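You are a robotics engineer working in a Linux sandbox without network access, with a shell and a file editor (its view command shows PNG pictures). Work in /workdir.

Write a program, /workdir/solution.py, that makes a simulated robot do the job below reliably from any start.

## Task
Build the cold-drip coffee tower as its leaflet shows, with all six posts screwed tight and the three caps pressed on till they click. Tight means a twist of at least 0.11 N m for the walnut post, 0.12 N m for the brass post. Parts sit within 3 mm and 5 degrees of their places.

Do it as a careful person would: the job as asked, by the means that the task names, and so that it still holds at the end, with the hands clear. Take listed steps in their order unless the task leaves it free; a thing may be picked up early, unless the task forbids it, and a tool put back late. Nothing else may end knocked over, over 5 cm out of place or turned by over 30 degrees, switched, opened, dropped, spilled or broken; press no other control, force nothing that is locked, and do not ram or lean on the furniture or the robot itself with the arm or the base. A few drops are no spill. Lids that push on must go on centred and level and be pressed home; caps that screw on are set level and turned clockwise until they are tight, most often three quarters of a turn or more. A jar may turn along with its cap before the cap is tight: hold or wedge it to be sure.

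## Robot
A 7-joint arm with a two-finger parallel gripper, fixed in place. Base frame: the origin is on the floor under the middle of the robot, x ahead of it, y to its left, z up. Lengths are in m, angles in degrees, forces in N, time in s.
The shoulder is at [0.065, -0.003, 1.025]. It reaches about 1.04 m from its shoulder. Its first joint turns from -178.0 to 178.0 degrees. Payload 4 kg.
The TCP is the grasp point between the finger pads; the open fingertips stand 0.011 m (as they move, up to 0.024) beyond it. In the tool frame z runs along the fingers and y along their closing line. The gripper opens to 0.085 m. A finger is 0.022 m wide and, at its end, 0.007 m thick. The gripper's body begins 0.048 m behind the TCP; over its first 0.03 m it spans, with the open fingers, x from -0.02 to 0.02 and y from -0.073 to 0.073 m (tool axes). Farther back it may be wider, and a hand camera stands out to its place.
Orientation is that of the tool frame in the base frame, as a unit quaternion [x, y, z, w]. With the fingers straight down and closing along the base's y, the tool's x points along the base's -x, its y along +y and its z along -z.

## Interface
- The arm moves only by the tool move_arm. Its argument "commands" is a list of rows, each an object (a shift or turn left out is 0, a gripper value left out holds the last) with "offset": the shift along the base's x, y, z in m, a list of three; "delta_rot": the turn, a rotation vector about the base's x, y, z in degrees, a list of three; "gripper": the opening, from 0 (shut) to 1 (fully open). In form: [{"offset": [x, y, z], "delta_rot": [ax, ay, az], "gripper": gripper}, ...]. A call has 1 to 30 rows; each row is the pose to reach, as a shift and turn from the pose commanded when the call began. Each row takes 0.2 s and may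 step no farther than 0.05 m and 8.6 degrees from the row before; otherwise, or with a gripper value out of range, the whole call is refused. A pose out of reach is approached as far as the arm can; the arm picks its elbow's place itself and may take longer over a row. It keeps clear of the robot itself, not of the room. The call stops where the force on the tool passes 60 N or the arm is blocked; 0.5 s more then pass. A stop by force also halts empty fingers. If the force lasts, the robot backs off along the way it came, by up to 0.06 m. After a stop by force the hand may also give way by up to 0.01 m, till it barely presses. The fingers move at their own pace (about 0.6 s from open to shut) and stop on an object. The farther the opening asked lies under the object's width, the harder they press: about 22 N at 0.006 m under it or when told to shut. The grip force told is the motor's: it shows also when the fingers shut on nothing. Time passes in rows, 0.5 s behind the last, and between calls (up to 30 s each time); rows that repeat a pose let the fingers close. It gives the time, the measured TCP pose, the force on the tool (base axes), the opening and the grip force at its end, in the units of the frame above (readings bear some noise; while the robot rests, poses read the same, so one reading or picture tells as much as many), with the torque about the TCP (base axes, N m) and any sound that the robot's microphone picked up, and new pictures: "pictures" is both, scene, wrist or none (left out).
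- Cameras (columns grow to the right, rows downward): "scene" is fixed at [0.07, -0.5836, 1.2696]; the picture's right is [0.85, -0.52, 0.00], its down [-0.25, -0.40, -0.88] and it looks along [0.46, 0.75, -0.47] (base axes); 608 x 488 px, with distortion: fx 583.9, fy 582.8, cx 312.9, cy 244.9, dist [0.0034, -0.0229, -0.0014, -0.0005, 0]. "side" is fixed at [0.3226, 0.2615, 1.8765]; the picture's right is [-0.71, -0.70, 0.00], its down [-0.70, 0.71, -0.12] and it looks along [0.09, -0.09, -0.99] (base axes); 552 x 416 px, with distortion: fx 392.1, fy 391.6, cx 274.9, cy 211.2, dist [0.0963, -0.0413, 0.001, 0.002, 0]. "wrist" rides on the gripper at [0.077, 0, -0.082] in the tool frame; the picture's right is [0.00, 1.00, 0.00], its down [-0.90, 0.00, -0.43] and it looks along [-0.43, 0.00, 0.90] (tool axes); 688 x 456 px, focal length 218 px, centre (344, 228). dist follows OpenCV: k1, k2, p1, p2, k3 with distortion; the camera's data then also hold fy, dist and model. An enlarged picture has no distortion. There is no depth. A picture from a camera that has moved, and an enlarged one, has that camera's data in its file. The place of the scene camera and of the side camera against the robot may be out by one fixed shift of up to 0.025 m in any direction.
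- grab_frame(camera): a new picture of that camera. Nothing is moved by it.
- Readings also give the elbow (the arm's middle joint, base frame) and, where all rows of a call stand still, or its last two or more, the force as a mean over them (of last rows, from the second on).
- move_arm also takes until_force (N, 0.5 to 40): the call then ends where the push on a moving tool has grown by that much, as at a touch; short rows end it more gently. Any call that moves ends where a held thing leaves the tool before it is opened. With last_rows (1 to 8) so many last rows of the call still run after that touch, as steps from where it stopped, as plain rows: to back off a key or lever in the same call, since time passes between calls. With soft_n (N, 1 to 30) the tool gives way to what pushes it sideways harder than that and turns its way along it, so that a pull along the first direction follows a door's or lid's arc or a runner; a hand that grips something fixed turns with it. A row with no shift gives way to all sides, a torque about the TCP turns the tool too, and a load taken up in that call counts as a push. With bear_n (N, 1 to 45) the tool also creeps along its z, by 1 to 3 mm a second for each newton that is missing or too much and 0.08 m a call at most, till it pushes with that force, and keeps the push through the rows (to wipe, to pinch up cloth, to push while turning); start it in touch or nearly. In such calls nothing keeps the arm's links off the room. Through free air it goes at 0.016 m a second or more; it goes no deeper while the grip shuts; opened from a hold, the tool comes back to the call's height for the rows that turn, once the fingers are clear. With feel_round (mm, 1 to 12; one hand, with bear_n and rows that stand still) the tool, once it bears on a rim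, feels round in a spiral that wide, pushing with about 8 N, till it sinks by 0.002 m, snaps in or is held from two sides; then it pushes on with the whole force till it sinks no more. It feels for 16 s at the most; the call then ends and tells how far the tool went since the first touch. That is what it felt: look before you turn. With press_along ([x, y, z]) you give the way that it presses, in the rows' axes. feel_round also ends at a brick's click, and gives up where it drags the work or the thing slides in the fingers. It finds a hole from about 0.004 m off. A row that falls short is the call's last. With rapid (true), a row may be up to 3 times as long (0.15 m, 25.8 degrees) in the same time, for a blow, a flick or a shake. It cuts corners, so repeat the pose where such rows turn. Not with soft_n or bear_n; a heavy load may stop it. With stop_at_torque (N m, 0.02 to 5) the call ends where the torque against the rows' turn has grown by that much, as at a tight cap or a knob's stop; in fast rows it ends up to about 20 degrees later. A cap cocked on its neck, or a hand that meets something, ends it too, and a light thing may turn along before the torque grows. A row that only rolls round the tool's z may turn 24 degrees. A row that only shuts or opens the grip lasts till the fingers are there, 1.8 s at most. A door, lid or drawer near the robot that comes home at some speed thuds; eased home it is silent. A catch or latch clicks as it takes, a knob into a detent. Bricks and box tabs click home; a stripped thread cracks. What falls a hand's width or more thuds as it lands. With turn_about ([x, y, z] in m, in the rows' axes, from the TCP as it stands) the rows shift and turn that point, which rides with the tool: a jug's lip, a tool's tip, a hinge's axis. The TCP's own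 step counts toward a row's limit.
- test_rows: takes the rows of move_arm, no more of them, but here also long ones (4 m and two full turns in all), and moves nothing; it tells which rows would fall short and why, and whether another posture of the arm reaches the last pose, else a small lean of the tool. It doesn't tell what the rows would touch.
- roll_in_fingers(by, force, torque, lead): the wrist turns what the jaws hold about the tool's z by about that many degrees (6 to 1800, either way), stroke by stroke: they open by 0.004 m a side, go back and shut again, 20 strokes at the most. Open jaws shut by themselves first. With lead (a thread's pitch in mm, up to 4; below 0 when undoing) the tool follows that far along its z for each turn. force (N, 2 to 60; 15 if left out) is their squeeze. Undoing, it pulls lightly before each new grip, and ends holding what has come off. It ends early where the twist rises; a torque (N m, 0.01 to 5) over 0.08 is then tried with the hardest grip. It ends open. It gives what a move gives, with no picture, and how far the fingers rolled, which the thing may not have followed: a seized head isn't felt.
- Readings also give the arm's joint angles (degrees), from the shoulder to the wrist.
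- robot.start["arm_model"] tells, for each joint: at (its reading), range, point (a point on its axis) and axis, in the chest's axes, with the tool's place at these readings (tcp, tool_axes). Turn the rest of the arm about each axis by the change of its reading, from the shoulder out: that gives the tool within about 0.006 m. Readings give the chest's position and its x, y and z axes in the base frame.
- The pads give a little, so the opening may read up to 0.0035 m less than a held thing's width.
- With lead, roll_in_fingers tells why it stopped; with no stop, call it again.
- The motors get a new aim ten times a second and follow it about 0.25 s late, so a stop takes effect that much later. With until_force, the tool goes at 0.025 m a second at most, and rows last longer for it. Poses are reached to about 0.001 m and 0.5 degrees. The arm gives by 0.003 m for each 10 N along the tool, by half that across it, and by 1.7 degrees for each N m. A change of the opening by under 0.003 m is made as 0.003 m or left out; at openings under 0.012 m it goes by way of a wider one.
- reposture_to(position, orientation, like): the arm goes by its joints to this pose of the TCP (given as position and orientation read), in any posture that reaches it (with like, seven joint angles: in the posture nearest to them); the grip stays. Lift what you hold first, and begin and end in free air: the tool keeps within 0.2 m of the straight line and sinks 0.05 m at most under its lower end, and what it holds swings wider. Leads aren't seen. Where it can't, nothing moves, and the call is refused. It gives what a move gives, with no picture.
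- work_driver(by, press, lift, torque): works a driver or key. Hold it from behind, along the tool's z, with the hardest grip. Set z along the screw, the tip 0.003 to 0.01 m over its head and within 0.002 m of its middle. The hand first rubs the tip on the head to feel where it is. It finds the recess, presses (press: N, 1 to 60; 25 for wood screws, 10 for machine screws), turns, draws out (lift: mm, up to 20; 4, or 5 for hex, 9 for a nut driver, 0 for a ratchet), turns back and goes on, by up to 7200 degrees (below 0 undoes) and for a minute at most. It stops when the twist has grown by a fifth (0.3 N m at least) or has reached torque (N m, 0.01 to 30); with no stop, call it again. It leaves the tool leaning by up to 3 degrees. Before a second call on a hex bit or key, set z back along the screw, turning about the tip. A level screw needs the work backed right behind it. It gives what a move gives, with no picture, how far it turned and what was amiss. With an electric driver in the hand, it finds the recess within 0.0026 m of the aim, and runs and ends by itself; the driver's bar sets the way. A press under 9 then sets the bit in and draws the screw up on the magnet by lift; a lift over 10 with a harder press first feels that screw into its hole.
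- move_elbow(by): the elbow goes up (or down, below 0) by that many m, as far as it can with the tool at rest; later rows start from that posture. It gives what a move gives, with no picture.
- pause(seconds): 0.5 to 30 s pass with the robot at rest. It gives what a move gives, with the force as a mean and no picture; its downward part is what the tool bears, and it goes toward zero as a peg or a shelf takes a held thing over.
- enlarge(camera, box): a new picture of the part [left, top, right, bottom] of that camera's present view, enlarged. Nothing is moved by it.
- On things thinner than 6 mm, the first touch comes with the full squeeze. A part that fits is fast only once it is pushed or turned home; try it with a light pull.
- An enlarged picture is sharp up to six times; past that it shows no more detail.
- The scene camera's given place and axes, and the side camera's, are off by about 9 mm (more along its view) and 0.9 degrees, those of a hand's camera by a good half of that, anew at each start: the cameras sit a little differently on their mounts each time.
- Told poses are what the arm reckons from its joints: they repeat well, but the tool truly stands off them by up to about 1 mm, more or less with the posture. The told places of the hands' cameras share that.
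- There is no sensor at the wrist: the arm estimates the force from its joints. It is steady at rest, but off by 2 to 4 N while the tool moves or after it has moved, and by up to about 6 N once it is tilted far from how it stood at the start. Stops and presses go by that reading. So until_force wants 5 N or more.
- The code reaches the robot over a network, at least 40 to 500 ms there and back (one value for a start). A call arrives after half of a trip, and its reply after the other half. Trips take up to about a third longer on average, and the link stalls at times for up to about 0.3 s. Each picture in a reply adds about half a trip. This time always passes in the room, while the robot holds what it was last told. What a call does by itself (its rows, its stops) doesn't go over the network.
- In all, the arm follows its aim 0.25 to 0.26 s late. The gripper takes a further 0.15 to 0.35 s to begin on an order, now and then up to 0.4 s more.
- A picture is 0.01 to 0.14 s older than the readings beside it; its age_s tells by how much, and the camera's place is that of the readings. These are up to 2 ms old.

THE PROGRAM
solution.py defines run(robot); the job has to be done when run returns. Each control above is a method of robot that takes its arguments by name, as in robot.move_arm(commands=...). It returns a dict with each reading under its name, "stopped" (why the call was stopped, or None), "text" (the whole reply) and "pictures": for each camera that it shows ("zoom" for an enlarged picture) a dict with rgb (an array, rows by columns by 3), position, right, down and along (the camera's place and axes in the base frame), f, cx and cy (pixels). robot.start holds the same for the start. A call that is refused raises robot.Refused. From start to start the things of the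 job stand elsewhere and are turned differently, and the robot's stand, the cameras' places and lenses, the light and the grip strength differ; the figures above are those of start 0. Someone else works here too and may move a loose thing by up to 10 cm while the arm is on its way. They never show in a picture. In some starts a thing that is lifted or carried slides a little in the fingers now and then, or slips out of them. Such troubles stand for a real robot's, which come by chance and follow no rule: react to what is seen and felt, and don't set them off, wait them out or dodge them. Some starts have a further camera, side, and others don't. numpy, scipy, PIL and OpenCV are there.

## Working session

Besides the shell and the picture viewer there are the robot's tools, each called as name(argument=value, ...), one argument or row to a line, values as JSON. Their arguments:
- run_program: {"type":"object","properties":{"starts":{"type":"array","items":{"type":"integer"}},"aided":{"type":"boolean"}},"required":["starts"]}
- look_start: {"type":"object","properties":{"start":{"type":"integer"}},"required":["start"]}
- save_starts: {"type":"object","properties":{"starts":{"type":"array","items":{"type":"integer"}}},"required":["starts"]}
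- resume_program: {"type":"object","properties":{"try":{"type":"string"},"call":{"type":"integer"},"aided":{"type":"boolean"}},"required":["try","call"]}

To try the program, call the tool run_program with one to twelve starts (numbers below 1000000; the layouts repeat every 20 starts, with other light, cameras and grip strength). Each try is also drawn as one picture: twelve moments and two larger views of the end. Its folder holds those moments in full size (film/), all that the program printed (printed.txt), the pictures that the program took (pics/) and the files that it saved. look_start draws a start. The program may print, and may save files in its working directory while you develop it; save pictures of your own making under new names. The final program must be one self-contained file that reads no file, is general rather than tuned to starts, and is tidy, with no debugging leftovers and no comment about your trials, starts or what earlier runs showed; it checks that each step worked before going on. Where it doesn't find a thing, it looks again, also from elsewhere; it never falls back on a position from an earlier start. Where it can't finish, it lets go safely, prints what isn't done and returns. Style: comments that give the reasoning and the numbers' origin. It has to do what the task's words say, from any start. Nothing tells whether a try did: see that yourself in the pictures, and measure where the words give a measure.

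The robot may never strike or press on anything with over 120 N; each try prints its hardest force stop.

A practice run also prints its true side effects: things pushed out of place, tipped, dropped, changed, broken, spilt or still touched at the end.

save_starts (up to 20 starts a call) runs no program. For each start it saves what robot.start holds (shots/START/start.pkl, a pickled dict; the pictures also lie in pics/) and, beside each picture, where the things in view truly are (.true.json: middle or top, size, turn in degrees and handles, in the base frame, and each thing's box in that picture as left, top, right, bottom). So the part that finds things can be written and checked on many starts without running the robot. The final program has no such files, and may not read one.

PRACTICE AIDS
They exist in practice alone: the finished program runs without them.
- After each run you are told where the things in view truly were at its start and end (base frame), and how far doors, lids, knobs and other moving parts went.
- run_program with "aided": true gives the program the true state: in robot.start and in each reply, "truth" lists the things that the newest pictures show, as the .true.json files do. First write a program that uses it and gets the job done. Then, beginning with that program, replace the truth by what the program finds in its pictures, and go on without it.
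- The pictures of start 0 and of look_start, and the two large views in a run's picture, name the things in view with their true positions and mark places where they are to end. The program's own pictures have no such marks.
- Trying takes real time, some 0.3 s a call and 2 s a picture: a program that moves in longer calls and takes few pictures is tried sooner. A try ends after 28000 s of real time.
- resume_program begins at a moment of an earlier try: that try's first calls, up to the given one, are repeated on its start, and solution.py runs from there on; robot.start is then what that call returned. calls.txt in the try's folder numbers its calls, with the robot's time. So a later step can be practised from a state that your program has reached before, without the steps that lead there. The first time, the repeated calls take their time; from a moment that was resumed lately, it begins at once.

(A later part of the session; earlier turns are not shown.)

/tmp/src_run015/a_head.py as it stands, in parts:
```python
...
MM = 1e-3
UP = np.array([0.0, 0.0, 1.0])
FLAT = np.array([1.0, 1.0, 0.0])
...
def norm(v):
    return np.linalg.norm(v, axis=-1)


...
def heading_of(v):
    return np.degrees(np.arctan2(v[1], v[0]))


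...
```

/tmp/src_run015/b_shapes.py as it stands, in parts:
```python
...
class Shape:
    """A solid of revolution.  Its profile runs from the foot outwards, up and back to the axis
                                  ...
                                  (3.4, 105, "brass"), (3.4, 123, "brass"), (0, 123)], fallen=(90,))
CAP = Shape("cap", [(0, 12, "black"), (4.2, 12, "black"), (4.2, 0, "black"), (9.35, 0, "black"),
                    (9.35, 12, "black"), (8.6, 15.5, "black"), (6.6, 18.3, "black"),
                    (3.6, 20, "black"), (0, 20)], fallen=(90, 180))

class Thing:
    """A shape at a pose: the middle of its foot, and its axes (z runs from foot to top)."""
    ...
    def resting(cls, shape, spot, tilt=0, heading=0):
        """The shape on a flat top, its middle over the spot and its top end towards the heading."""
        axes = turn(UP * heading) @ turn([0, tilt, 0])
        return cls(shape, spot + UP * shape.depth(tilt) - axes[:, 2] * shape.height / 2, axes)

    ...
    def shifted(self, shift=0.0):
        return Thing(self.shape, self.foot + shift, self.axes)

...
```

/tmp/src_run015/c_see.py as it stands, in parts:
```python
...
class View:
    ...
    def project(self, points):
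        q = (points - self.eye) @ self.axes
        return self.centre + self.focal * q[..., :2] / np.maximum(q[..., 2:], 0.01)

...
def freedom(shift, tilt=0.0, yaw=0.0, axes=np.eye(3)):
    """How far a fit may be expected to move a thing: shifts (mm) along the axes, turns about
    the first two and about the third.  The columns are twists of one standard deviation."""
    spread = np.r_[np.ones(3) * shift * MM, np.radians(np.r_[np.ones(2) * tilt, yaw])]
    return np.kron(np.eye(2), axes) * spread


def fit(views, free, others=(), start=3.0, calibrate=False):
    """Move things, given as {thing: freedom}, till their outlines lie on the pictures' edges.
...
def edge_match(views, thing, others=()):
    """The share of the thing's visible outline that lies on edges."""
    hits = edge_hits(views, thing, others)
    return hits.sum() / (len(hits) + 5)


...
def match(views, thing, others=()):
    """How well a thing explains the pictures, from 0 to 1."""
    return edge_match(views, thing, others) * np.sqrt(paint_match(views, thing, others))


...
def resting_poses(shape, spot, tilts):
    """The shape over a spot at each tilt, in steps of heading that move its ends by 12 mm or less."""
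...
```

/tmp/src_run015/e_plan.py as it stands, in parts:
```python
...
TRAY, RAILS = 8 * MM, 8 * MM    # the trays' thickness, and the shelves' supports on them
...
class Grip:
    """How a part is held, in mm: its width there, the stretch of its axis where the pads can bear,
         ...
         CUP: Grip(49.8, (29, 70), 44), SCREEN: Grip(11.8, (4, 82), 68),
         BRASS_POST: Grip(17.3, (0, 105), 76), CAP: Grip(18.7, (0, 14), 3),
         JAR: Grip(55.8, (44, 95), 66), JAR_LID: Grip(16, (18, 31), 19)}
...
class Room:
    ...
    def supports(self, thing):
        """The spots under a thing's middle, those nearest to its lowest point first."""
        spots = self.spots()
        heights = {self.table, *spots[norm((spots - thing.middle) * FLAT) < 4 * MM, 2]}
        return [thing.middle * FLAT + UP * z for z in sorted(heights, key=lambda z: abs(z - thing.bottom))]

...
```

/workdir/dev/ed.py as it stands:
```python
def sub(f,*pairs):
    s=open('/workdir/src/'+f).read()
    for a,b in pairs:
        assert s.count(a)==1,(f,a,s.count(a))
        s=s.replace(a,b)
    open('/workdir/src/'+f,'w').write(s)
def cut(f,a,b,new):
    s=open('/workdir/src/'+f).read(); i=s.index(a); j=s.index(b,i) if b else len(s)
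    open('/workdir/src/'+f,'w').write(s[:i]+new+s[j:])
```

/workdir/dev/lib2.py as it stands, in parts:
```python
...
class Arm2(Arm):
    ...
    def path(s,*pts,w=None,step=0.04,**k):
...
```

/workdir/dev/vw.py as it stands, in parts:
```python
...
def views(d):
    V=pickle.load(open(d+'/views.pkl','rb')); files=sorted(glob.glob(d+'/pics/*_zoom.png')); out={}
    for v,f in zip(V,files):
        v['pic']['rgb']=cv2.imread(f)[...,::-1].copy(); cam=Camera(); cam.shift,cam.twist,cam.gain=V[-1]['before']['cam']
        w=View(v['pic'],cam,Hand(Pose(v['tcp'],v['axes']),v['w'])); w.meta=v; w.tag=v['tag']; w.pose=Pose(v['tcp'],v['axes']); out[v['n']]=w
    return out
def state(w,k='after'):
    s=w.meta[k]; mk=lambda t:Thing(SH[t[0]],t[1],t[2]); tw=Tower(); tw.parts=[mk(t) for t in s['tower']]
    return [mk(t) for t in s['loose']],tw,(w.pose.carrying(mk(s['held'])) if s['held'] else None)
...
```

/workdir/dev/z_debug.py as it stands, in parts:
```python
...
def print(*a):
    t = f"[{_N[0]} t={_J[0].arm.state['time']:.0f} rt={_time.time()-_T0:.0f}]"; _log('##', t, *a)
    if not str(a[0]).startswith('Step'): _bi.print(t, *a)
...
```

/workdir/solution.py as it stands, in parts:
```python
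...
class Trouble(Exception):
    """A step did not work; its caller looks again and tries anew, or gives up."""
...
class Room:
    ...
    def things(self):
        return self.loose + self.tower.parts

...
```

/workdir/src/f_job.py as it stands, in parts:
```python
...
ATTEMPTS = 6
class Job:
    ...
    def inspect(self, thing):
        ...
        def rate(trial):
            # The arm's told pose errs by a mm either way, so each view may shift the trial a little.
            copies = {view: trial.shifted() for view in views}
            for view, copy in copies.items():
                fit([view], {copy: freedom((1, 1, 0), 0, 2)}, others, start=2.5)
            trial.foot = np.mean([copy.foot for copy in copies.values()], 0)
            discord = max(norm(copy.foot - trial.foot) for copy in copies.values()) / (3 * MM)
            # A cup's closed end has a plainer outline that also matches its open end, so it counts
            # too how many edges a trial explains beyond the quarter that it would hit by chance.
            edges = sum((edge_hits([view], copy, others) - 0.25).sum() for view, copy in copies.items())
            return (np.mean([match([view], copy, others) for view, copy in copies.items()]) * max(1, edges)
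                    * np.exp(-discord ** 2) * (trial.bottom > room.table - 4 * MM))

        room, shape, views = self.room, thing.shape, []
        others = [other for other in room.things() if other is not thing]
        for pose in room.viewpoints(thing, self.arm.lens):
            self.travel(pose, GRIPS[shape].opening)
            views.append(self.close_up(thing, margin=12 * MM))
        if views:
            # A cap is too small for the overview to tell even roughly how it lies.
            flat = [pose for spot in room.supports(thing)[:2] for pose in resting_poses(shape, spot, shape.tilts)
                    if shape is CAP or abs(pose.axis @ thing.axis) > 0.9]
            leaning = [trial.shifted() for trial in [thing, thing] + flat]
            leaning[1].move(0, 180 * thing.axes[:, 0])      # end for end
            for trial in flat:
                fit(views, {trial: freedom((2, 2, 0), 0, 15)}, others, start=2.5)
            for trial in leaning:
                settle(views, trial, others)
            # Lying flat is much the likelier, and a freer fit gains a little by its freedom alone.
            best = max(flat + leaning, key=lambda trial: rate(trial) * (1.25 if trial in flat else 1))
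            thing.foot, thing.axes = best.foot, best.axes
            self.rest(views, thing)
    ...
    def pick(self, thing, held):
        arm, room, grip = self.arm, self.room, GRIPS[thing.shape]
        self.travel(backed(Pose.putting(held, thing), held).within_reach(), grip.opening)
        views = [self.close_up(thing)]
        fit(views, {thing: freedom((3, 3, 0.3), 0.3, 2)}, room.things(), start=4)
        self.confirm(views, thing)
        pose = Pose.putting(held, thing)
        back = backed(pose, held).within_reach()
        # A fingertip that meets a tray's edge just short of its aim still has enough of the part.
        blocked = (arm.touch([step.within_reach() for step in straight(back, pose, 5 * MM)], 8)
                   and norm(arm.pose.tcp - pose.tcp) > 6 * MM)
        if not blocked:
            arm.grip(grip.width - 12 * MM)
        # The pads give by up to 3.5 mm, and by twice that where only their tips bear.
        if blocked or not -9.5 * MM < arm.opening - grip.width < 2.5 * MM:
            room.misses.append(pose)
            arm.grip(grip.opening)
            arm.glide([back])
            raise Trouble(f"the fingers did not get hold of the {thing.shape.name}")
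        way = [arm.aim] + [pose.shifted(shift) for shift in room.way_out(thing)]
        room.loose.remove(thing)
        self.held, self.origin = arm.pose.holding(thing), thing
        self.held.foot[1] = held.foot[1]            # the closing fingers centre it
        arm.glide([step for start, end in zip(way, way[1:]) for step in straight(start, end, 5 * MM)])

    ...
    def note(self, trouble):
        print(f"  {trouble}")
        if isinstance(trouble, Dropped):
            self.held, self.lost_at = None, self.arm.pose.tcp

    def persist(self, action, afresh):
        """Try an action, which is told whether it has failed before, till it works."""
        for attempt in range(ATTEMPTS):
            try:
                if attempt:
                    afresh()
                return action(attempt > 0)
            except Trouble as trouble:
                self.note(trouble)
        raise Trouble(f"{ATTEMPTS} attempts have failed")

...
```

```bash
cd /workdir && cat src/d_arm.py; sed -n 28,135p src/c_see.py
```

```text
# ---------------------------------------------------------------------------- the arm

# From the robot's arm model: the shoulder, the lengths from shoulder to elbow, wrist and TCP, and
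# the reach to the wrist with the elbow still bent by 20 degrees.
SHOULDER = np.array([0.06, 0.0, 1.025])
UPPER_ARM, FOREARM, HAND = 0.4208, 0.3143, 0.3095
REACH = 0.724
FULL_OPENING = 0.085


class Dropped(Trouble):
    """The held thing has left the fingers."""


def fingertip(opening):
    """How far the fingertips stand beyond the TCP: they swing on links of 57 mm."""
    return 0.011 + 0.057 * (np.sqrt(1 - ((opening / 2 - 0.0051) / 0.057) ** 2) - 0.755)


def forearm_axes(wrist):
    """The forearm's axes with the elbow up; z points to the wrist and y is level."""
    way = wrist - SHOULDER
    span = np.clip(norm(way), 0.2, UPPER_ARM + FOREARM)
    droop = np.arccos(np.clip((span ** 2 + FOREARM ** 2 - UPPER_ARM ** 2) / (2 * span * FOREARM), -1, 1))
    from_upright = np.degrees(np.arctan2(norm(way[:2]), way[2]) + droop)
    return turn(UP * heading_of(way)) @ turn([0, from_upright, 0])


class Pose:
    """A pose of the tool."""

    def __init__(self, tcp, axes):
        self.tcp, self.axes = np.array(tcp, float), np.array(axes)

    @classmethod
    def pointing(cls, tcp, heading, lean=0):
        """Fingers down with the camera towards the heading; they lean that way by `lean`."""
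        return cls(tcp, turn(UP * heading) @ turn([0, -lean, 0]) @ np.diag([1, -1, -1]))

    @classmethod
    def of_posture(cls, posture):
        bend = Rotation.from_euler("ZYZ", posture[3:] + [0, 0, 180], degrees=True).as_matrix()
        axes = forearm_axes(posture[:3]) @ bend
        return cls(posture[:3] + HAND * axes[:, 2], axes)

    @property
    def way(self):
        return self.axes[:, 2]

    @property
    def wrist(self):
        return self.tcp - HAND * self.way

    def posture(self):
        """The wrist's place and its three joint angles, each 0 in the middle of its range."""
        m = forearm_axes(self.wrist).T @ self.axes
        angles = np.arctan2([m[1, 2], norm(m[:2, 2]), -m[2, 1]], [m[0, 2], m[2, 2], m[2, 0]])
        return np.r_[self.wrist, np.degrees(angles)]

    def reachable(self):
        """The wrist's joints end at 178, 120 and 175 degrees, and a margin is kept.  The arm is
        singular with the wrist straight or over the shoulder."""
        if norm(self.wrist - SHOULDER) > REACH or norm((self.wrist - SHOULDER) * FLAT) < 0.27:
            return False
        swivel, bend, roll = self.posture()[3:]
        return abs(swivel) < 110 and 20 < bend < 113 and abs(roll) < 155

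    def within_reach(self):
        """The pose, leaning outwards as little as it takes to be reached."""
        pose, side = self, np.cross(unit((self.tcp - SHOULDER) * FLAT), UP)
        for lean in range(1, 60):
            if norm(pose.wrist - SHOULDER) <= REACH and pose.posture()[4] < 113:
                break
            pose = Pose(self.tcp, turn(side * lean) @ self.axes)
        return pose

    def shifted(self, shift):
        return Pose(self.tcp + shift, self.axes)

    def turned(self, rotation, about):
        return Pose(about + turn(rotation) @ (self.tcp - about), turn(rotation) @ self.axes)

    def local(self, points):
        return (points - self.tcp) @ self.axes

    def holding(self, thing):
        """The thing in the tool's frame."""
        return Thing(thing.shape, self.local(thing.foot), self.axes.T @ thing.axes)

    def carrying(self, held):
        """A thing, given in the tool's frame, in the room."""
        return Thing(held.shape, self.tcp + self.axes @ held.foot, self.axes @ held.axes)

    @classmethod
    def putting(cls, held, goal):
        """The pose that brings a thing, given in the tool's frame, to the goal."""
        axes = goal.axes @ held.axes.T
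        return cls(goal.foot - axes @ held.foot, axes)


@functools.cache
def hand_boxes(opening):
    """Middles and half sizes of boxes that hold the hand, the fingers' four first.  They were
    measured in pictures of the hand, in mm along the tool's axes."""
    h, t = opening / 2 / MM, fingertip(opening) / MM
    finger = [(-11, 11, h, h + 6.5, t - 38, t), (-8, 8, h, h + 13.5, t - 42, t - 6),
              (-20, 20, h, h + 31, t - 62, t - 38), (-17, 17, h + 10, h / 2 + 52, -68, t - 58)]
    boxes = [box for x0, x1, y0, y1, z0, z1 in finger
             for box in ((x0, x1, y0, y1, z0, z1), (x0, x1, -y1, -y0, z0, z1))]
    boxes += [(-20, 20, -30, 30, -62, -50), (-20, 20, -69, 69, -102, -62),      # palm, knuckles
              (-56, 38, -22, 22, -150, -83), (-30, 30, -38, 38, -150, -100),    # body
              (38, 80, -45, 45, -185, -130), (58, 100, -24, 24, -130, -78)]     # cameras
    boxes = np.reshape(boxes, (-1, 3, 2)) * MM
    return boxes.mean(2), np.diff(boxes)[..., 0] / 2


class Hand:
    """The hand at a pose, as something that hides things and must not touch them."""

    def __init__(self, pose, opening):
        self.pose = pose
        self.middles, self.halves = hand_boxes(round(opening, 3))

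    def hides(self, points, eye):
        start = self.pose.local(points)[:, None]
        ray = self.pose.local(eye) - start + 1e-9
        middles, halves = self.middles[:10], self.halves[:10]       # the rest is behind the camera
        ends = (middles - start) / ray + np.abs(halves / ray) * np.reshape([-1, 1], (2, 1, 1, 1))
        return (np.maximum(ends[0].max(-1), 0) < np.minimum(ends[1].min(-1), 1)).any(1)

    def gaps(self, points, floor):
        """How far the fingers are from the points, and the rest of the arm from them and the floor."""
        q = self.pose.local(points)
        q = q[(np.abs(q - [0.02, 0, -0.07]) < [0.11, 0.1, 0.14]).all(1)]
        boxes = norm(np.maximum(np.abs(q[:, None] - self.middles) - self.halves, 0)).min(0, initial=0.03)
        lowest = self.pose.tcp[2] + self.middles @ self.pose.axes[2] - self.halves @ np.abs(self.pose.axes[2])
        gaps = list(np.minimum(boxes, lowest - floor)[4:])
        wrist = self.pose.wrist         # the links before and behind it are rods of 48 mm radius
        for end in (self.pose.tcp - 0.15 * self.pose.way, wrist - FOREARM * forearm_axes(wrist)[:, 2]):
            q = points[points[:, 2] > min(end[2], wrist[2]) - 0.08] - wrist
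            q = q - np.clip(q @ (end - wrist) / norm(end - wrist) ** 2, 0, 1)[:, None] * (end - wrist)
            gaps.append(min(norm(q).min(initial=1), min(end[2], wrist[2]) - floor) - 0.048)
        return boxes[:4].min(), min(gaps)


def straight(start, end, step=0.04):
    """Poses along a straight line, within a row's limits of 50 mm and 8.6 degrees."""
    rotation = turn_of(end.axes @ start.axes.T)
    count = int(max(norm(end.tcp - start.tcp) / step, norm(rotation) / 8.3)) + 1
    return [Pose(start.tcp + (end.tcp - start.tcp) * share, turn(rotation * share) @ start.axes)
            for share in np.arange(1, count + 1) / count]


def sweep(first, last):
    """Poses between two postures.  All are within reach and range if the two ends are."""
    for count in itertools.count(int(np.abs(last - first)[3:].max() / 10) + 1):
        poses = [Pose.of_posture(posture) for posture in np.linspace(first, last, count + 1)]
        if all(norm(b.tcp - a.tcp) < 0.033 and norm(turn_of(b.axes @ a.axes.T)) < 8.2
               for a, b in zip(poses, poses[1:])):
            return poses[1:]


def column(pose, height):
    """Poses from one pose straight up to a height, leaning outwards where the reach ends."""
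    rise = max(0, height - pose.tcp[2])
    steps = np.linspace(0, rise, int(np.ceil(rise / 0.03)) + 1)
    return [pose.shifted(UP * step).within_reach() for step in steps]


class Arm:
    """The robot's controls, with the pose that was last commanded, from which all rows count."""

    def __init__(self, robot):
        self.robot, self.state = robot, robot.start
        self.aim, self.readings, self.snaps = self.pose, 1, 0
        self.wide = robot.start["pictures"]["wrist"]
        self.lens = self.pose.local(self.wide["position"])
        self.lens_axes = np.array([self.wide[k] for k in ("right", "down", "along")]) @ self.pose.axes

    @property
    def pose(self):
        return Pose(self.state["position"], Rotation.from_quat(self.state["orientation"]).as_matrix())

    @property
    def opening(self):
        return self.state["width"]

    def call(self, control, **arguments):
        """Use a control; the result tells why it stopped, if it did."""
        try:
            self.state = getattr(self.robot, control)(**arguments)
        except self.robot.Refused as refusal:
            raise Trouble(f"{control} was refused: {refusal}") from None
        stopped = self.state["stopped"]
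        self.snaps += "snap" in str(self.state.get("heard"))
        if stopped or control != "move_arm" or "bear_n" in arguments:
            self.aim, self.readings = self.pose, 0
        if stopped and "left the tool" in stopped:
            raise Dropped("the part slipped out of the fingers")
        return stopped

    def follow(self, poses, opening=None, **options):
        """Go through the poses; the result tells why the arm stopped short, if it did."""
        for first in range(0, len(poses), 30):
            batch = poses[first:first + 30]
            rows = [{"offset": (pose.tcp - self.aim.tcp).tolist(),
                     "delta_rot": turn_of(pose.axes @ self.aim.axes.T).tolist()} for pose in batch]
            if opening is not None:
                rows[0]["gripper"] = float(np.clip(opening / FULL_OPENING, 0, 1))
            self.aim = batch[-1]
            stopped = self.call("move_arm", commands=rows, **options)
            if stopped:
                return stopped
            if not options and norm(self.pose.tcp - self.aim.tcp) > 8 * MM:     # a free move ends within 1 mm
                self.aim, self.readings = self.pose, 0
                raise Trouble("the arm fell short of its aim")
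        return None

    def glide(self, poses, opening=None):
        """Go through poses in free air.  The arm comes to rest up to 0.5 mm off its command, by
        chance, so the mean of the misses since the last stop tells the command itself."""
        rows = [row for start, end in zip([self.aim] + poses, poses) for row in straight(start, end)]
        stopped = self.follow(rows, opening)
        if stopped:
            raise Trouble(f"the arm was stopped on its way: {stopped}")
        miss, twist = self.pose.tcp - self.aim.tcp, turn_of(self.pose.axes @ self.aim.axes.T)
        self.readings = 1 if norm(miss) > 3 * MM else min(self.readings + 1, 6)
        self.aim = Pose(self.aim.tcp + miss / self.readings, turn(twist / self.readings) @ self.aim.axes)

    def grip(self, opening):
        self.follow([self.aim], opening)

    def touch(self, poses, force):
        """Go through the poses, but only till something pushes back; tells whether it did."""
        if self.follow(straight(self.aim, poses[0]) + poses[1:], until_force=force):
            return True
        # The arm gives by up to 1 mm for each newton, so it may be held back without a stop.
        held_back = norm(self.pose.tcp - self.aim.tcp) > 3 * MM
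        if held_back:
            self.follow([self.pose])
        return held_back

    def posture(self, pose):
        """The posture of a pose near the present one; the last joint's reading settles the roll."""
        posture = pose.posture()
        roll = -self.state["joint angles"][6]
        posture[5] = roll + wrap(posture[5] - roll)
        return posture

    def reposture(self, pose):
        """Go to a pose by the joints, with the elbow up."""
        wrist, (swivel, bend, roll) = pose.wrist, pose.posture()[3:]
        elbow = wrist - FOREARM * forearm_axes(wrist)[:, 2]
        joints = [heading_of(wrist - SHOULDER), angle_between(UP, elbow - SHOULDER), 0,
                  angle_between(elbow - SHOULDER, wrist - elbow), -swivel, bend, -roll]
        if self.call("reposture_to", position=pose.tcp.tolist(), like=[float(j) for j in joints],
                     orientation=Rotation.from_matrix(pose.axes).as_quat().tolist()):
            raise Trouble("the arm was stopped while it changed its posture")

    def raise_elbow(self):
        """Turning the tool swings the elbow out sideways; the plans count on it being up."""
        for _ in range(4):
            side = np.cross(unit((self.pose.wrist - SHOULDER) * FLAT), UP)
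            if abs((self.state["elbow"] - SHOULDER) @ side) > 0.06:
                self.call("move_elbow", by=0.2)

    def picture(self, box, camera):
        reply = self.robot.enlarge(camera="wrist", box=[int(edge) for edge in box])
        return View(reply["pictures"]["zoom"], camera, Hand(self.pose, self.opening))

    def close_up(self, points, camera):
        """A picture enlarged as far as it still holds the points, six times at most."""
        q = (self.pose.local(points) - self.lens) @ self.lens_axes.T
        size = np.array(self.wide["rgb"].shape[1::-1])
        pixels = [self.wide["cx"], self.wide["cy"]] + self.wide["f"] * q[:, :2] / np.maximum(q[:, 2:], 0.02)
        low, high = np.clip([pixels.min(0), pixels.max(0)], 0, size)
        half = size / 2 * np.clip(((high - low + 24) / size).max(), 1 / 6, 1)
        centre = np.clip((low + high) / 2, half, size - half)
        return self.picture(np.r_[centre - half, centre + half], camera)

    def __init__(self):
        self.shift, self.twist, self.gain = np.zeros(3), np.eye(3), np.ones(3)


class View:
    """One picture with its camera's pose."""

    def __init__(self, picture, camera, hand=None):
        self.camera, self.hand, self.rgb = camera, hand, picture["rgb"]
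        # The told centre counts from the pixels' corner, numpy from their middle.
        self.focal, self.centre = picture["f"], np.array([picture["cx"], picture["cy"]]) - 0.5
        told = np.column_stack([picture[k] for k in ("right", "down", "along")])
        self.told_axes = Rotation.from_matrix(told).as_matrix()
        self.told_eye = np.array(picture["position"], float)
        self.smooth = cv2.GaussianBlur(self.rgb.astype(np.float32), (0, 0), 0.8)
        self.maps, self.before = {}, None       # `before` may be an earlier view from this place

    @property
    def eye(self):
        return self.told_eye + self.told_axes @ self.camera.shift

    @property
    def axes(self):
        return self.told_axes @ self.camera.twist

    def project(self, points):
        q = (points - self.eye) @ self.axes
        return self.centre + self.focal * q[..., :2] / np.maximum(q[..., 2:], 0.01)

    def rays(self, pixels):
        return unit(np.c_[(pixels - self.centre) / self.focal, np.ones(len(pixels))] @ self.axes.T)

    def inside(self, pixels, border=3):
        height, width = self.rgb.shape[:2]
        u, v = pixels[..., 0], pixels[..., 1]
        return (u > border) & (u < width - 1 - border) & (v > border) & (v < height - 1 - border)

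    def pixel_size(self, point):
        return max(0.01, (point - self.eye) @ self.axes[:, 2]) / self.focal

    def read(self, image, points, layer=...):
        """The image's values where the points show, and which of them are in the picture."""
        pixels = self.project(points)
        inside = self.inside(pixels)
        u, v = np.moveaxis((pixels + 0.5).astype(int) * inside[..., None], -1, 0)
        return image[v, u, layer], inside

    def paint_map(self, paint):
        """How like the paint each pixel is, from 0 to 1."""
        if paint not in self.maps:
            middle, half = PAINTS[paint]
            own = np.log(WOOD_COLOUR[1] + 8) + middle[2] + np.array([middle[0], 0, -middle[1]])
            logs = np.log(self.smooth * self.camera.gain + 8)
            # A burnt-out channel may be as bright as the paint would have it.
            brighter = np.maximum((logs - own).max(-1, keepdims=True), 0)
            red, green, blue = np.moveaxis(np.where(self.smooth > 245, own + brighter, logs), -1, 0)
            colour = np.dstack([red - green, green - blue, green - np.log(WOOD_COLOUR[1] + 8)])
            self.maps[paint] = (1 / (1 + (((colour - middle) / half) ** 2).sum(-1) ** 3)).astype("f2")
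        return self.maps[paint]

    def edge_map(self):
        """How strong an edge there is within a pixel or two, for eight directions of its normal."""
        if "edges" not in self.maps:
            dv, du = np.gradient(self.smooth, axis=(0, 1))
            steepest = np.hypot(norm(du), norm(dv)) + 1e-6
            layers = []
            for c, s, _ in level(np.arange(8) * 22.5).astype(np.float32):
                slope = norm(c * du + s * dv)
                layer = edge_strength(slope, self.smooth) * (slope / steepest) ** 8
                layers.append(cv2.GaussianBlur(cv2.dilate(layer, np.ones((2, 2))), (0, 0), 0.7))
            self.maps["edges"] = np.dstack(layers).astype("f2")
        return self.maps["edges"]

    def change_map(self):
        """How clearly each pixel differs from the earlier view, from 0 to 1; 0.5 if there is none."""
        if "change" not in self.maps:
            change = np.full(self.rgb.shape[:2], 0.5)
            if self.before:
                # The two eyes are under a mm apart, so any likely distance serves to align them.
                pixels = np.moveaxis(np.indices(change.shape)[::-1], 0, -1)
                source = self.before.project(self.eye + 0.5 * self.rays(pixels.reshape(-1, 2)))
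                earlier = cv2.remap(self.before.smooth, source.reshape(pixels.shape).astype(np.float32), None,
                                    cv2.INTER_LINEAR, borderMode=cv2.BORDER_REPLICATE)
                earlier *= np.median(self.smooth / (earlier + 1), (0, 1))
                difference = norm(cv2.GaussianBlur(self.smooth - earlier, (0, 0), 1))
                change = cv2.GaussianBlur(edge_strength(difference / 2, self.smooth), (0, 0), 1.5)
            self.maps["change"] = change.astype("f2")
        return self.maps["change"]

    def faces(self, thing, others, spacing):
        """Points on the thing's visible faces, sorted by paint; those seen at a graze are left out."""
        points, normals, paints = thing.shape.skin(spacing)
        points, normals = thing.world(points), normals @ thing.axes.T
        seen = (normals * unit(self.eye - points)).sum(1) > 0.3
        seen[seen] = self.sees(points[seen], [thing] + [o for o in others if o is not thing])
        return {paint: points[seen & (paints == paint)] for paint in PAINTS if paint in paints[seen]}

    def sees(self, points, blockers):
        seen = np.ones(len(points), bool)
        for blocker in blockers + ([self.hand] if self.hand else []):
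            if seen.any():
                seen[seen] = ~blocker.hides(points[seen], self.eye)
        return seen

    def outline(self, thing, others, spacing):
        """The thing's visible edge points, and their normals in the picture."""
        points, tangents = [], []
        for piece in thing.pieces():
```

```bash
cd /workdir/dev && cat > t33.py <<'E'
from vw import *
np.set_printoptions(precision=2,suppress=True)
cases=[]
for d in sorted(glob.glob('/workdir/runs/015_*'))+sorted(glob.glob('/workdir/runs/014_*')):
    V=views(d)
    for k,v in V.items():
        if v.tag not in('inspect','pick'): continue
        L,tw,h=state(v,'after')
        if not L: continue
        t=min(L,key=lambda t:norm(v.project(t.middle)-[344,228]))
        if t.shape is CAP and t.tilt<5 and abs(t.bottom-v.meta['before']['table']-TRAY)<3*MM:
            cases.append((d[-3:],v,t,[u for u in L if u is not t]+tw.parts,v.meta['before']['table']))
print(len(cases))
def mk(r,h=20,sh=12):
    f=r/9.35
    return Shape("cap", [(0, 12, "black"), (4.2, 12, "black"), (4.2, 0, "black"), (r, 0, "black"),(r, sh, "black"), (8.6*f, sh+(15.5-12)*(h-sh)/8, "black"), (6.6*f, sh+(18.3-12)*(h-sh)/8, "black"),(3.6*f, h, "black"), (0, h)], fallen=(90, 180))
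for r,h,sh in [(9.2,20,12),(9.35,20,12),(9.5,20,12),(9.65,20,12),(9.5,20.4,12),(9.5,20,13),(9.5,20,11),(9.35,20,13),(9.5,19.6,12)]:
    S=mk(r,h,sh); R={'inspect':[],'pick':[]}
    for n,v,t,K,tab in cases:
        p=Thing(S,t.middle*FLAT+UP*(tab+TRAY)); fit([v],{p:freedom((2,2,0),0,2)},K,start=2.5)
        R[v.tag].append(edge_match([v],p,K))
    print(r,h,sh,{k:(len(x),round(np.mean(x),3)) for k,x in R.items()},flush=True)
E
export OMP_NUM_THREADS=1 OPENBLAS_NUM_THREADS=1; timeout 550 python t33.py
```

```text
76
9.2 20 12 {'inspect': (52, np.float64(0.661)), 'pick': (24, np.float64(0.709))}
9.35 20 12 {'inspect': (52, np.float64(0.793)), 'pick': (24, np.float64(0.822))}
9.5 20 12 {'inspect': (52, np.float64(0.857)), 'pick': (24, np.float64(0.87))}
9.65 20 12 {'inspect': (52, np.float64(0.835)), 'pick': (24, np.float64(0.838))}
9.5 20.4 12 {'inspect': (52, np.float64(0.858)), 'pick': (24, np.float64(0.864))}
9.5 20 13 {'inspect': (52, np.float64(0.869)), 'pick': (24, np.float64(0.854))}
9.5 20 11 {'inspect': (52, np.float64(0.821)), 'pick': (24, np.float64(0.839))}
9.35 20 13 {'inspect': (52, np.float64(0.843)), 'pick': (24, np.float64(0.857))}
9.5 19.6 12 {'inspect': (52, np.float64(0.855)), 'pick': (24, np.float64(0.866))}
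```

```bash
cd /workdir && python - <<'E'
import sys; sys.path.insert(0,'dev')
from ed import *
sub('b_shapes.py',('''CAP = Shape("cap", [(0, 12, "black"), (4.2, 12, "black"), (4.2, 0, "black"), (9.35, 0, "black"),
                    (9.35, 12, "black"), (8.6, 15.5, "black"), (6.6, 18.3, "black"),
                    (3.6, 20, "black"), (0, 20)], fallen=(90, 180))''','''CAP = Shape("cap", [(0, 12, "black"), (4.2, 12, "black"), (4.2, 0, "black"), (9.5, 0, "black"),
                    (9.5, 12.5, "black"), (8.75, 15.8, "black"), (6.7, 18.4, "black"),
                    (3.7, 20, "black"), (0, 20)], fallen=(90, 180))'''))
sub('e_plan.py',('CAP: Grip(18.7,','CAP: Grip(19,'))
sub('f_job.py',('''            flat = [pose for spot in room.supports(thing)[:2] for pose in resting_poses(shape, spot, shape.tilts)
                    if shape is CAP or abs(pose.axis @ thing.axis) > 0.9]
''','''            flat = [pose for spot in room.supports(thing)[:2]
                    for pose in resting_poses(shape, spot, shape.tilts)
                    if shape is CAP or abs(pose.axis @ thing.axis) > 0.9]
'''),('/ (3 * MM)\n            # A cup','/ (2.5 * MM)\n            # A cup'))
E
dev/mk.sh d; cat dev/mk.sh; cat dev/ld.py | head -30; cd dev; export OMP_NUM_THREADS=1 OPENBLAS_NUM_THREADS=1
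(timeout 560 python t31.py 014_start99 015_start112 015_start101 > /tmp/o1.txt 2>&1 &  timeout 560 python t31.py 014_start95 015_start106 014_start92 > /tmp/o2.txt 2>&1; wait); cat /tmp/o1.txt /tmp/o2.txt
```

```text
1959 solution.py
#!/bin/sh
# mk.sh            -> final solution.py ; mk.sh d [extra.py] -> with development logging
cd /workdir; cat src/[a-y]_*.py > solution.py
[ -n "$1" ] && cat dev/z_debug.py >> solution.py
[ -n "$2" ] && cat "$2" >> solution.py
python -m py_compile solution.py && wc -l solution.py
import sys,pickle,glob,time,os
import numpy as np
np.set_printoptions(suppress=True,linewidth=170,precision=2)
for f in sorted(glob.glob('/workdir/src/[a-y]_*.py')): exec(compile(open(f).read(),f,'exec'))
NAMES={'tower base':BASE,'ring shelf':SHELF,'blue-banded beaker':BEAKER,'beaker lid':LID,'steel filter cup':CUP,'drip screen':SCREEN,'amber water jar':JAR,'jar lid':JAR_LID,'walnut post':WALNUT_POST,'brass post':BRASS_POST,'post cap':CAP}
def truth_things(T):
    out=[]
    for t in T:
        s=NAMES[t['name']]; th=Thing(s,t['centre'][:2]+[t['foot_top_z'][0]]); th.ttilt=t['tilt']; th.centre=np.array(t['centre']); out.append(th)
    return out
def load(d):
    L=pickle.load(open(d+'/log.pkl','rb'))
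    if os.path.exists(d+'/truth.pkl'): T=pickle.load(open(d+'/truth.pkl','rb'))
    else:
        import json; T=json.load(open(f"/workdir/shots/{int(d.split('start')[-1])%20}/pics/000_scene.true.json"))['things']
    return L,truth_things(T)
def draw(v,things,others=None,scale=1,crop=None):
    im=cv2.resize(v.rgb[...,::-1].copy(),None,fx=scale,fy=scale,interpolation=cv2.INTER_CUBIC)
    for t in things:
        P,_=v.outline(t,list(things if others is None else others),6*v.pixel_size(t.middle)/scale)
        for u in v.project(P): cv2.circle(im,(int((u[0]+.5)*scale*16-8),int((u[1]+.5)*scale*16-8)),12,(0,255,0),-1,cv2.LINE_AA,4)
    return im
def sheet(ims,out='/workdir/pics/a.png',cols=4,w=480):
    ims=[cv2.resize(i,(w,int(w*0.663)),interpolation=cv2.INTER_AREA) for i in ims]
    while len(ims)%cols: ims.append(ims[0]*0)
    cv2.imwrite(out,np.vstack([np.hstack(ims[i:i+cols]) for i in range(0,len(ims),cols)]))
def lab(im,t):
    im=np.ascontiguousarray(im); cv2.putText(im,t,(5,25),0,0.8,(0,255,255),2); return im
def setup(d,cal=True):
    L,T=load(d); cam=Camera()
start99 35 beaker same t8 m0.64/0.64  6s
start99 53 beaker lid same t0 m0.84/0.84  8s
start99 158 shelf same t0 m0.77/0.77  7s
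start99 190 shelf same t0 m0.77/0.77  8s
start99 208 filter cup same t0 m0.50/0.50  6s
start99 255 drip screen same t0 m0.63/0.63  3s
start99 304 brass post same t90 m0.49/0.49  10s
start99 321 brass post same t90 m0.55/0.55  10s
start99 339 brass post same t0 m0.50/0.50  2s
start99 418 cap same t0 m0.86/0.86  14s
start99 452 cap same t90 m0.71/0.71  13s
start99 473 cap same t90 m0.71/0.70  21s
start99 491 cap same t0 m0.84/0.84  19s
start99 512 cap same t0 m0.76/0.75  11s
start99 532 cap same t0 m0.62/0.62  19s
start99 553 jar same t0 m0.67/0.66  6s
tart112 41 beaker same t0 m0.47/0.47  7s
tart112 60 beaker lid same t0 m0.54/0.54  7s
tart112 160 filter cup same t0 m0.32/0.32  6s
tart112 274 cap old [463.2 224.8 769.3] t6 h102 m0.49 new [463.4 224.8 766.3] t0 h0 m0.53  17s
tart112 294 cap old [522.2 237.9 767. ] t5 h-25 m0.52 new [522.2 237.9 766.3] t0 h0 m0.53  16s
tart112 321 cap old [652.7 276.7 751.9] t87 h-0 m0.38 new [660.  276.5 757.8] t90 h10 m0.42  23s
tart112 351 cap old [652.6 276.8 751.9] t87 h-2 m0.36 new [660.3 276.5 757.8] t90 h10 m0.44  28s
tart112 381 cap old [651.5 276.1 756.9] t71 h-91 m0.26 new [660.1 276.6 757.8] t90 h10 m0.40  23s
tart112 408 cap old [652.7 276.7 752.3] t85 h-1 m0.27 new [660.1 276.6 757.8] t90 h10 m0.41  20s
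tart112 438 cap old [653.1 275.4 757.7] t90 h-169 m0.28 new [660.3 276.7 757.8] t90 h10 m0.43  24s
tart112 456 cap old [ 498.8 -338.6  757.9] t80 h-106 m0.45 new [ 500.  -340.1  757.8] t90 h-108 m0.42  26s
tart112 474 cap old [566.  -93.1 767.1] t7 h-26 m0.47 new [566.4 -93.3 766.3] t0 h0 m0.52  23s
tart112 496 jar same t0 m0.43/0.42  7s
tart101 43 beaker same t0 m0.56/0.56  9s
tart101 63 beaker lid same t0 m0.78/0.78  7s
tart101 165 shelf same t0 m0.69/0.69  6s
tart101 182 filter cup same t0 m0.46/0.46  10s
tart101 298 cap same t0 m0.80/0.80  27s
tart101 318 cap same t0 m0.82/0.82  21s
tart101 339 cap same t0 m0.64/0.63  12s
tart101 359 jar same t0 m0.59/0.59  7s
start95 35 beaker same t0 m0.62/0.62  6s
start95 53 beaker lid same t0 m0.74/0.74  6s
start95 142 filter cup same t0 m0.45/0.45  6s
start95 253 cap same t0 m0.69/0.69  14s
start95 274 cap same t0 m0.75/0.75  15s
start95 308 cap old [617.7 261.8 770.8] t4 h90 m0.57 new [617.4 261.7 765.9] t0 h0 m0.59  13s
start95 335 cap same t0 m0.67/0.67  16s
start95 354 cap same t0 m0.70/0.71  18s
start95 388 cap same t0 m0.81/0.81  18s
start95 409 jar same t0 m0.57/0.57  6s
start95 443 jar same t7 m0.27/0.27  6s
start95 470 jar same t38 m0.52/0.53  2s
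start95 488 jar old None new [ 524.3 -292.4  789.8] t101 h83 m0.14 REFUTED 6s
tart106 32 beaker same t0 m0.67/0.67  5s
tart106 49 beaker lid same t0 m0.85/0.85  6s
tart106 138 filter cup same t0 m0.51/0.51  6s
tart106 241 cap same t180 m0.65/0.65  15s
tart106 259 cap same t90 m0.70/0.72  20s
tart106 277 cap same t0 m0.82/0.81  23s
tart106 298 cap same t0 m0.79/0.79  15s
tart106 318 cap same t0 m0.80/0.80  21s
tart106 339 jar same t0 m0.64/0.64  8s
start92 34 beaker same t0 m0.67/0.67  7s
start92 52 beaker lid same t0 m0.83/0.83  8s
start92 142 filter cup same t0 m0.49/0.49  6s
start92 203 brass post same t101 m0.55/0.57  11s
start92 220 brass post same t90 m0.52/0.52  12s
start92 237 brass post same t0 m0.28/0.29  3s
```

```bash
cd /workdir/dev && cat > t34.py <<'E'
from vw import *
np.set_printoptions(precision=1)
d='/workdir/runs/015_start112'; V=views(d)
for k,v in V.items():
    if 320<k<456 and v.tag=='pick':
        L,tw,h=state(v,'before'); tab=v.meta['before']['table']
        t0=Thing.resting(CAP,np.array([.6602,.2766,tab]),90,10); K=[u for u in L if norm(u.middle-t0.middle)>.03]+tw.parts
        for w in (4,2.5,1.5):
            t=t0.shifted(); fit([v],{t:freedom((3,3,.3),.3,2)},K,start=w)
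            print(k,w,t.middle*1e3,round(heading_of(t.axis)),round(match([v],t,K),2))
E
export OMP_NUM_THREADS=1; python t34.py; grep -n "post cap" ../runs/015_start112/*.txt | head
```

```text
325 4 [658.7 275.8 757.8] 12 0.7
325 2.5 [658.7 275.8 757.8] 12 0.71
325 1.5 [658.7 275.8 757.8] 12 0.7
355 4 [658.5 275.8 757.8] 12 0.75
355 2.5 [658.5 275.8 757.8] 12 0.75
355 1.5 [658.5 275.8 757.8] 12 0.75
385 4 [654.3 275.5 757.8] 10 0.32
385 2.5 [659.9 276.7 757.8] 11 0.71
385 1.5 [659.9 276.7 757.8] 11 0.71
412 4 [659.  275.9 757.8] 12 0.7
412 2.5 [659.  275.9 757.8] 12 0.7
412 1.5 [659.  275.9 757.8] 12 0.7
442 4 [658.7 275.8 757.8] 11 0.72
442 2.5 [658.7 275.8 757.8] 11 0.72
442 1.5 [658.7 275.8 757.8] 11 0.72
```

```bash
cd /workdir && python - <<'E'
import sys; sys.path.insert(0,'dev')
from ed import *
sub('f_job.py',('''        fit(views, {thing: freedom((3, 3, 0.3), 0.3, 2)}, room.things(), start=4)
''','''        window = min(4, thing.shape.size / MM / 11)         # or a tray's edge might draw a small part away
        fit(views, {thing: freedom((3, 3, 0.3), 0.3, 2)}, room.things(), start=window)
'''),('''            except Trouble as trouble:
                self.note(trouble)
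        raise Trouble(f"{ATTEMPTS}''','''            except (Trouble, ValueError) as trouble:        # the latter, if a picture gives nothing to go by
                self.note(trouble)
        raise Trouble(f"{ATTEMPTS}'''))
E
dev/mk.sh; awk 'length>110{print FILENAME": "FNR}' solution.py; grep -n "print(\|open(\|pickle\|truth" solution.py; python -m pyflakes solution.py 2>&1 | head; cd dev; export OMP_NUM_THREADS=1 OPENBLAS_NUM_THREADS=1; (timeout 500 python mock.py 12 > /tmp/m1.txt 2>&1 & timeout 500 python mock.py 7 > /tmp/m2.txt 2>&1; wait); tail -n 8 /tmp/m1.txt /tmp/m2.txt
```

```text
1888 solution.py
1844:        print(f"  {trouble}")
1864:            print(f"Step {self.done} of {len(LEAFLET)} is done: {shape.name}.")
1885:        print("The tower is built.")
1887:        print(f"Giving up, as {trouble}.  Not done:", ", ".join(step[0].name for step in LEAFLET[job.done:]))
python3.13: No module named pyflakes
==> /tmp/m1.txt <==
12 t=532 calls=217 pics=82 cpu=180 bea 6/6 r-4/-3 | bea 0/0 r16/-3 | wal 0/0 r-5/-4 | wal 0/0 r-0/35 | wal 0/0 r4/-9 | she 0/0 r24/46 | fil 0/0 r-35/-3 | dri 0/0 r6/-3 | bra 0/0 r-10/-4 | bra 0/0 r-5/5 | bra 0/0 r-0/6 | she 0/0 r-42/-23 | cap 6/6 r23/-4 | cap 6/6 r-38/-10 | cap 6/6 r-55/-8 | jar 0/0 r1/-3 | jar 0/0 r-6/-3

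==> /tmp/m2.txt <==
7 t=540 calls=220 pics=82 cpu=165 bea 18/18 r-9/-10 | bea 0/0 r21/-5 | wal 0/0 r-12/-6 | wal 0/0 r-7/31 | wal 0/0 r-3/-10 | she 0/0 r25/44 | fil 0/0 r-39/-5 | dri 0/0 r-5/-5 | bra 0/0 r-15/-6 | bra 0/0 r-11/1 | bra 0/0 r-6/5 | she 0/0 r-41/-24 | cap 0/0 r-19/-6 | cap 0/0 r-48/1 | cap 18/18 r-26/28 | jar 0/0 r-3/-5 | jar 0/0 r-3/-5
```

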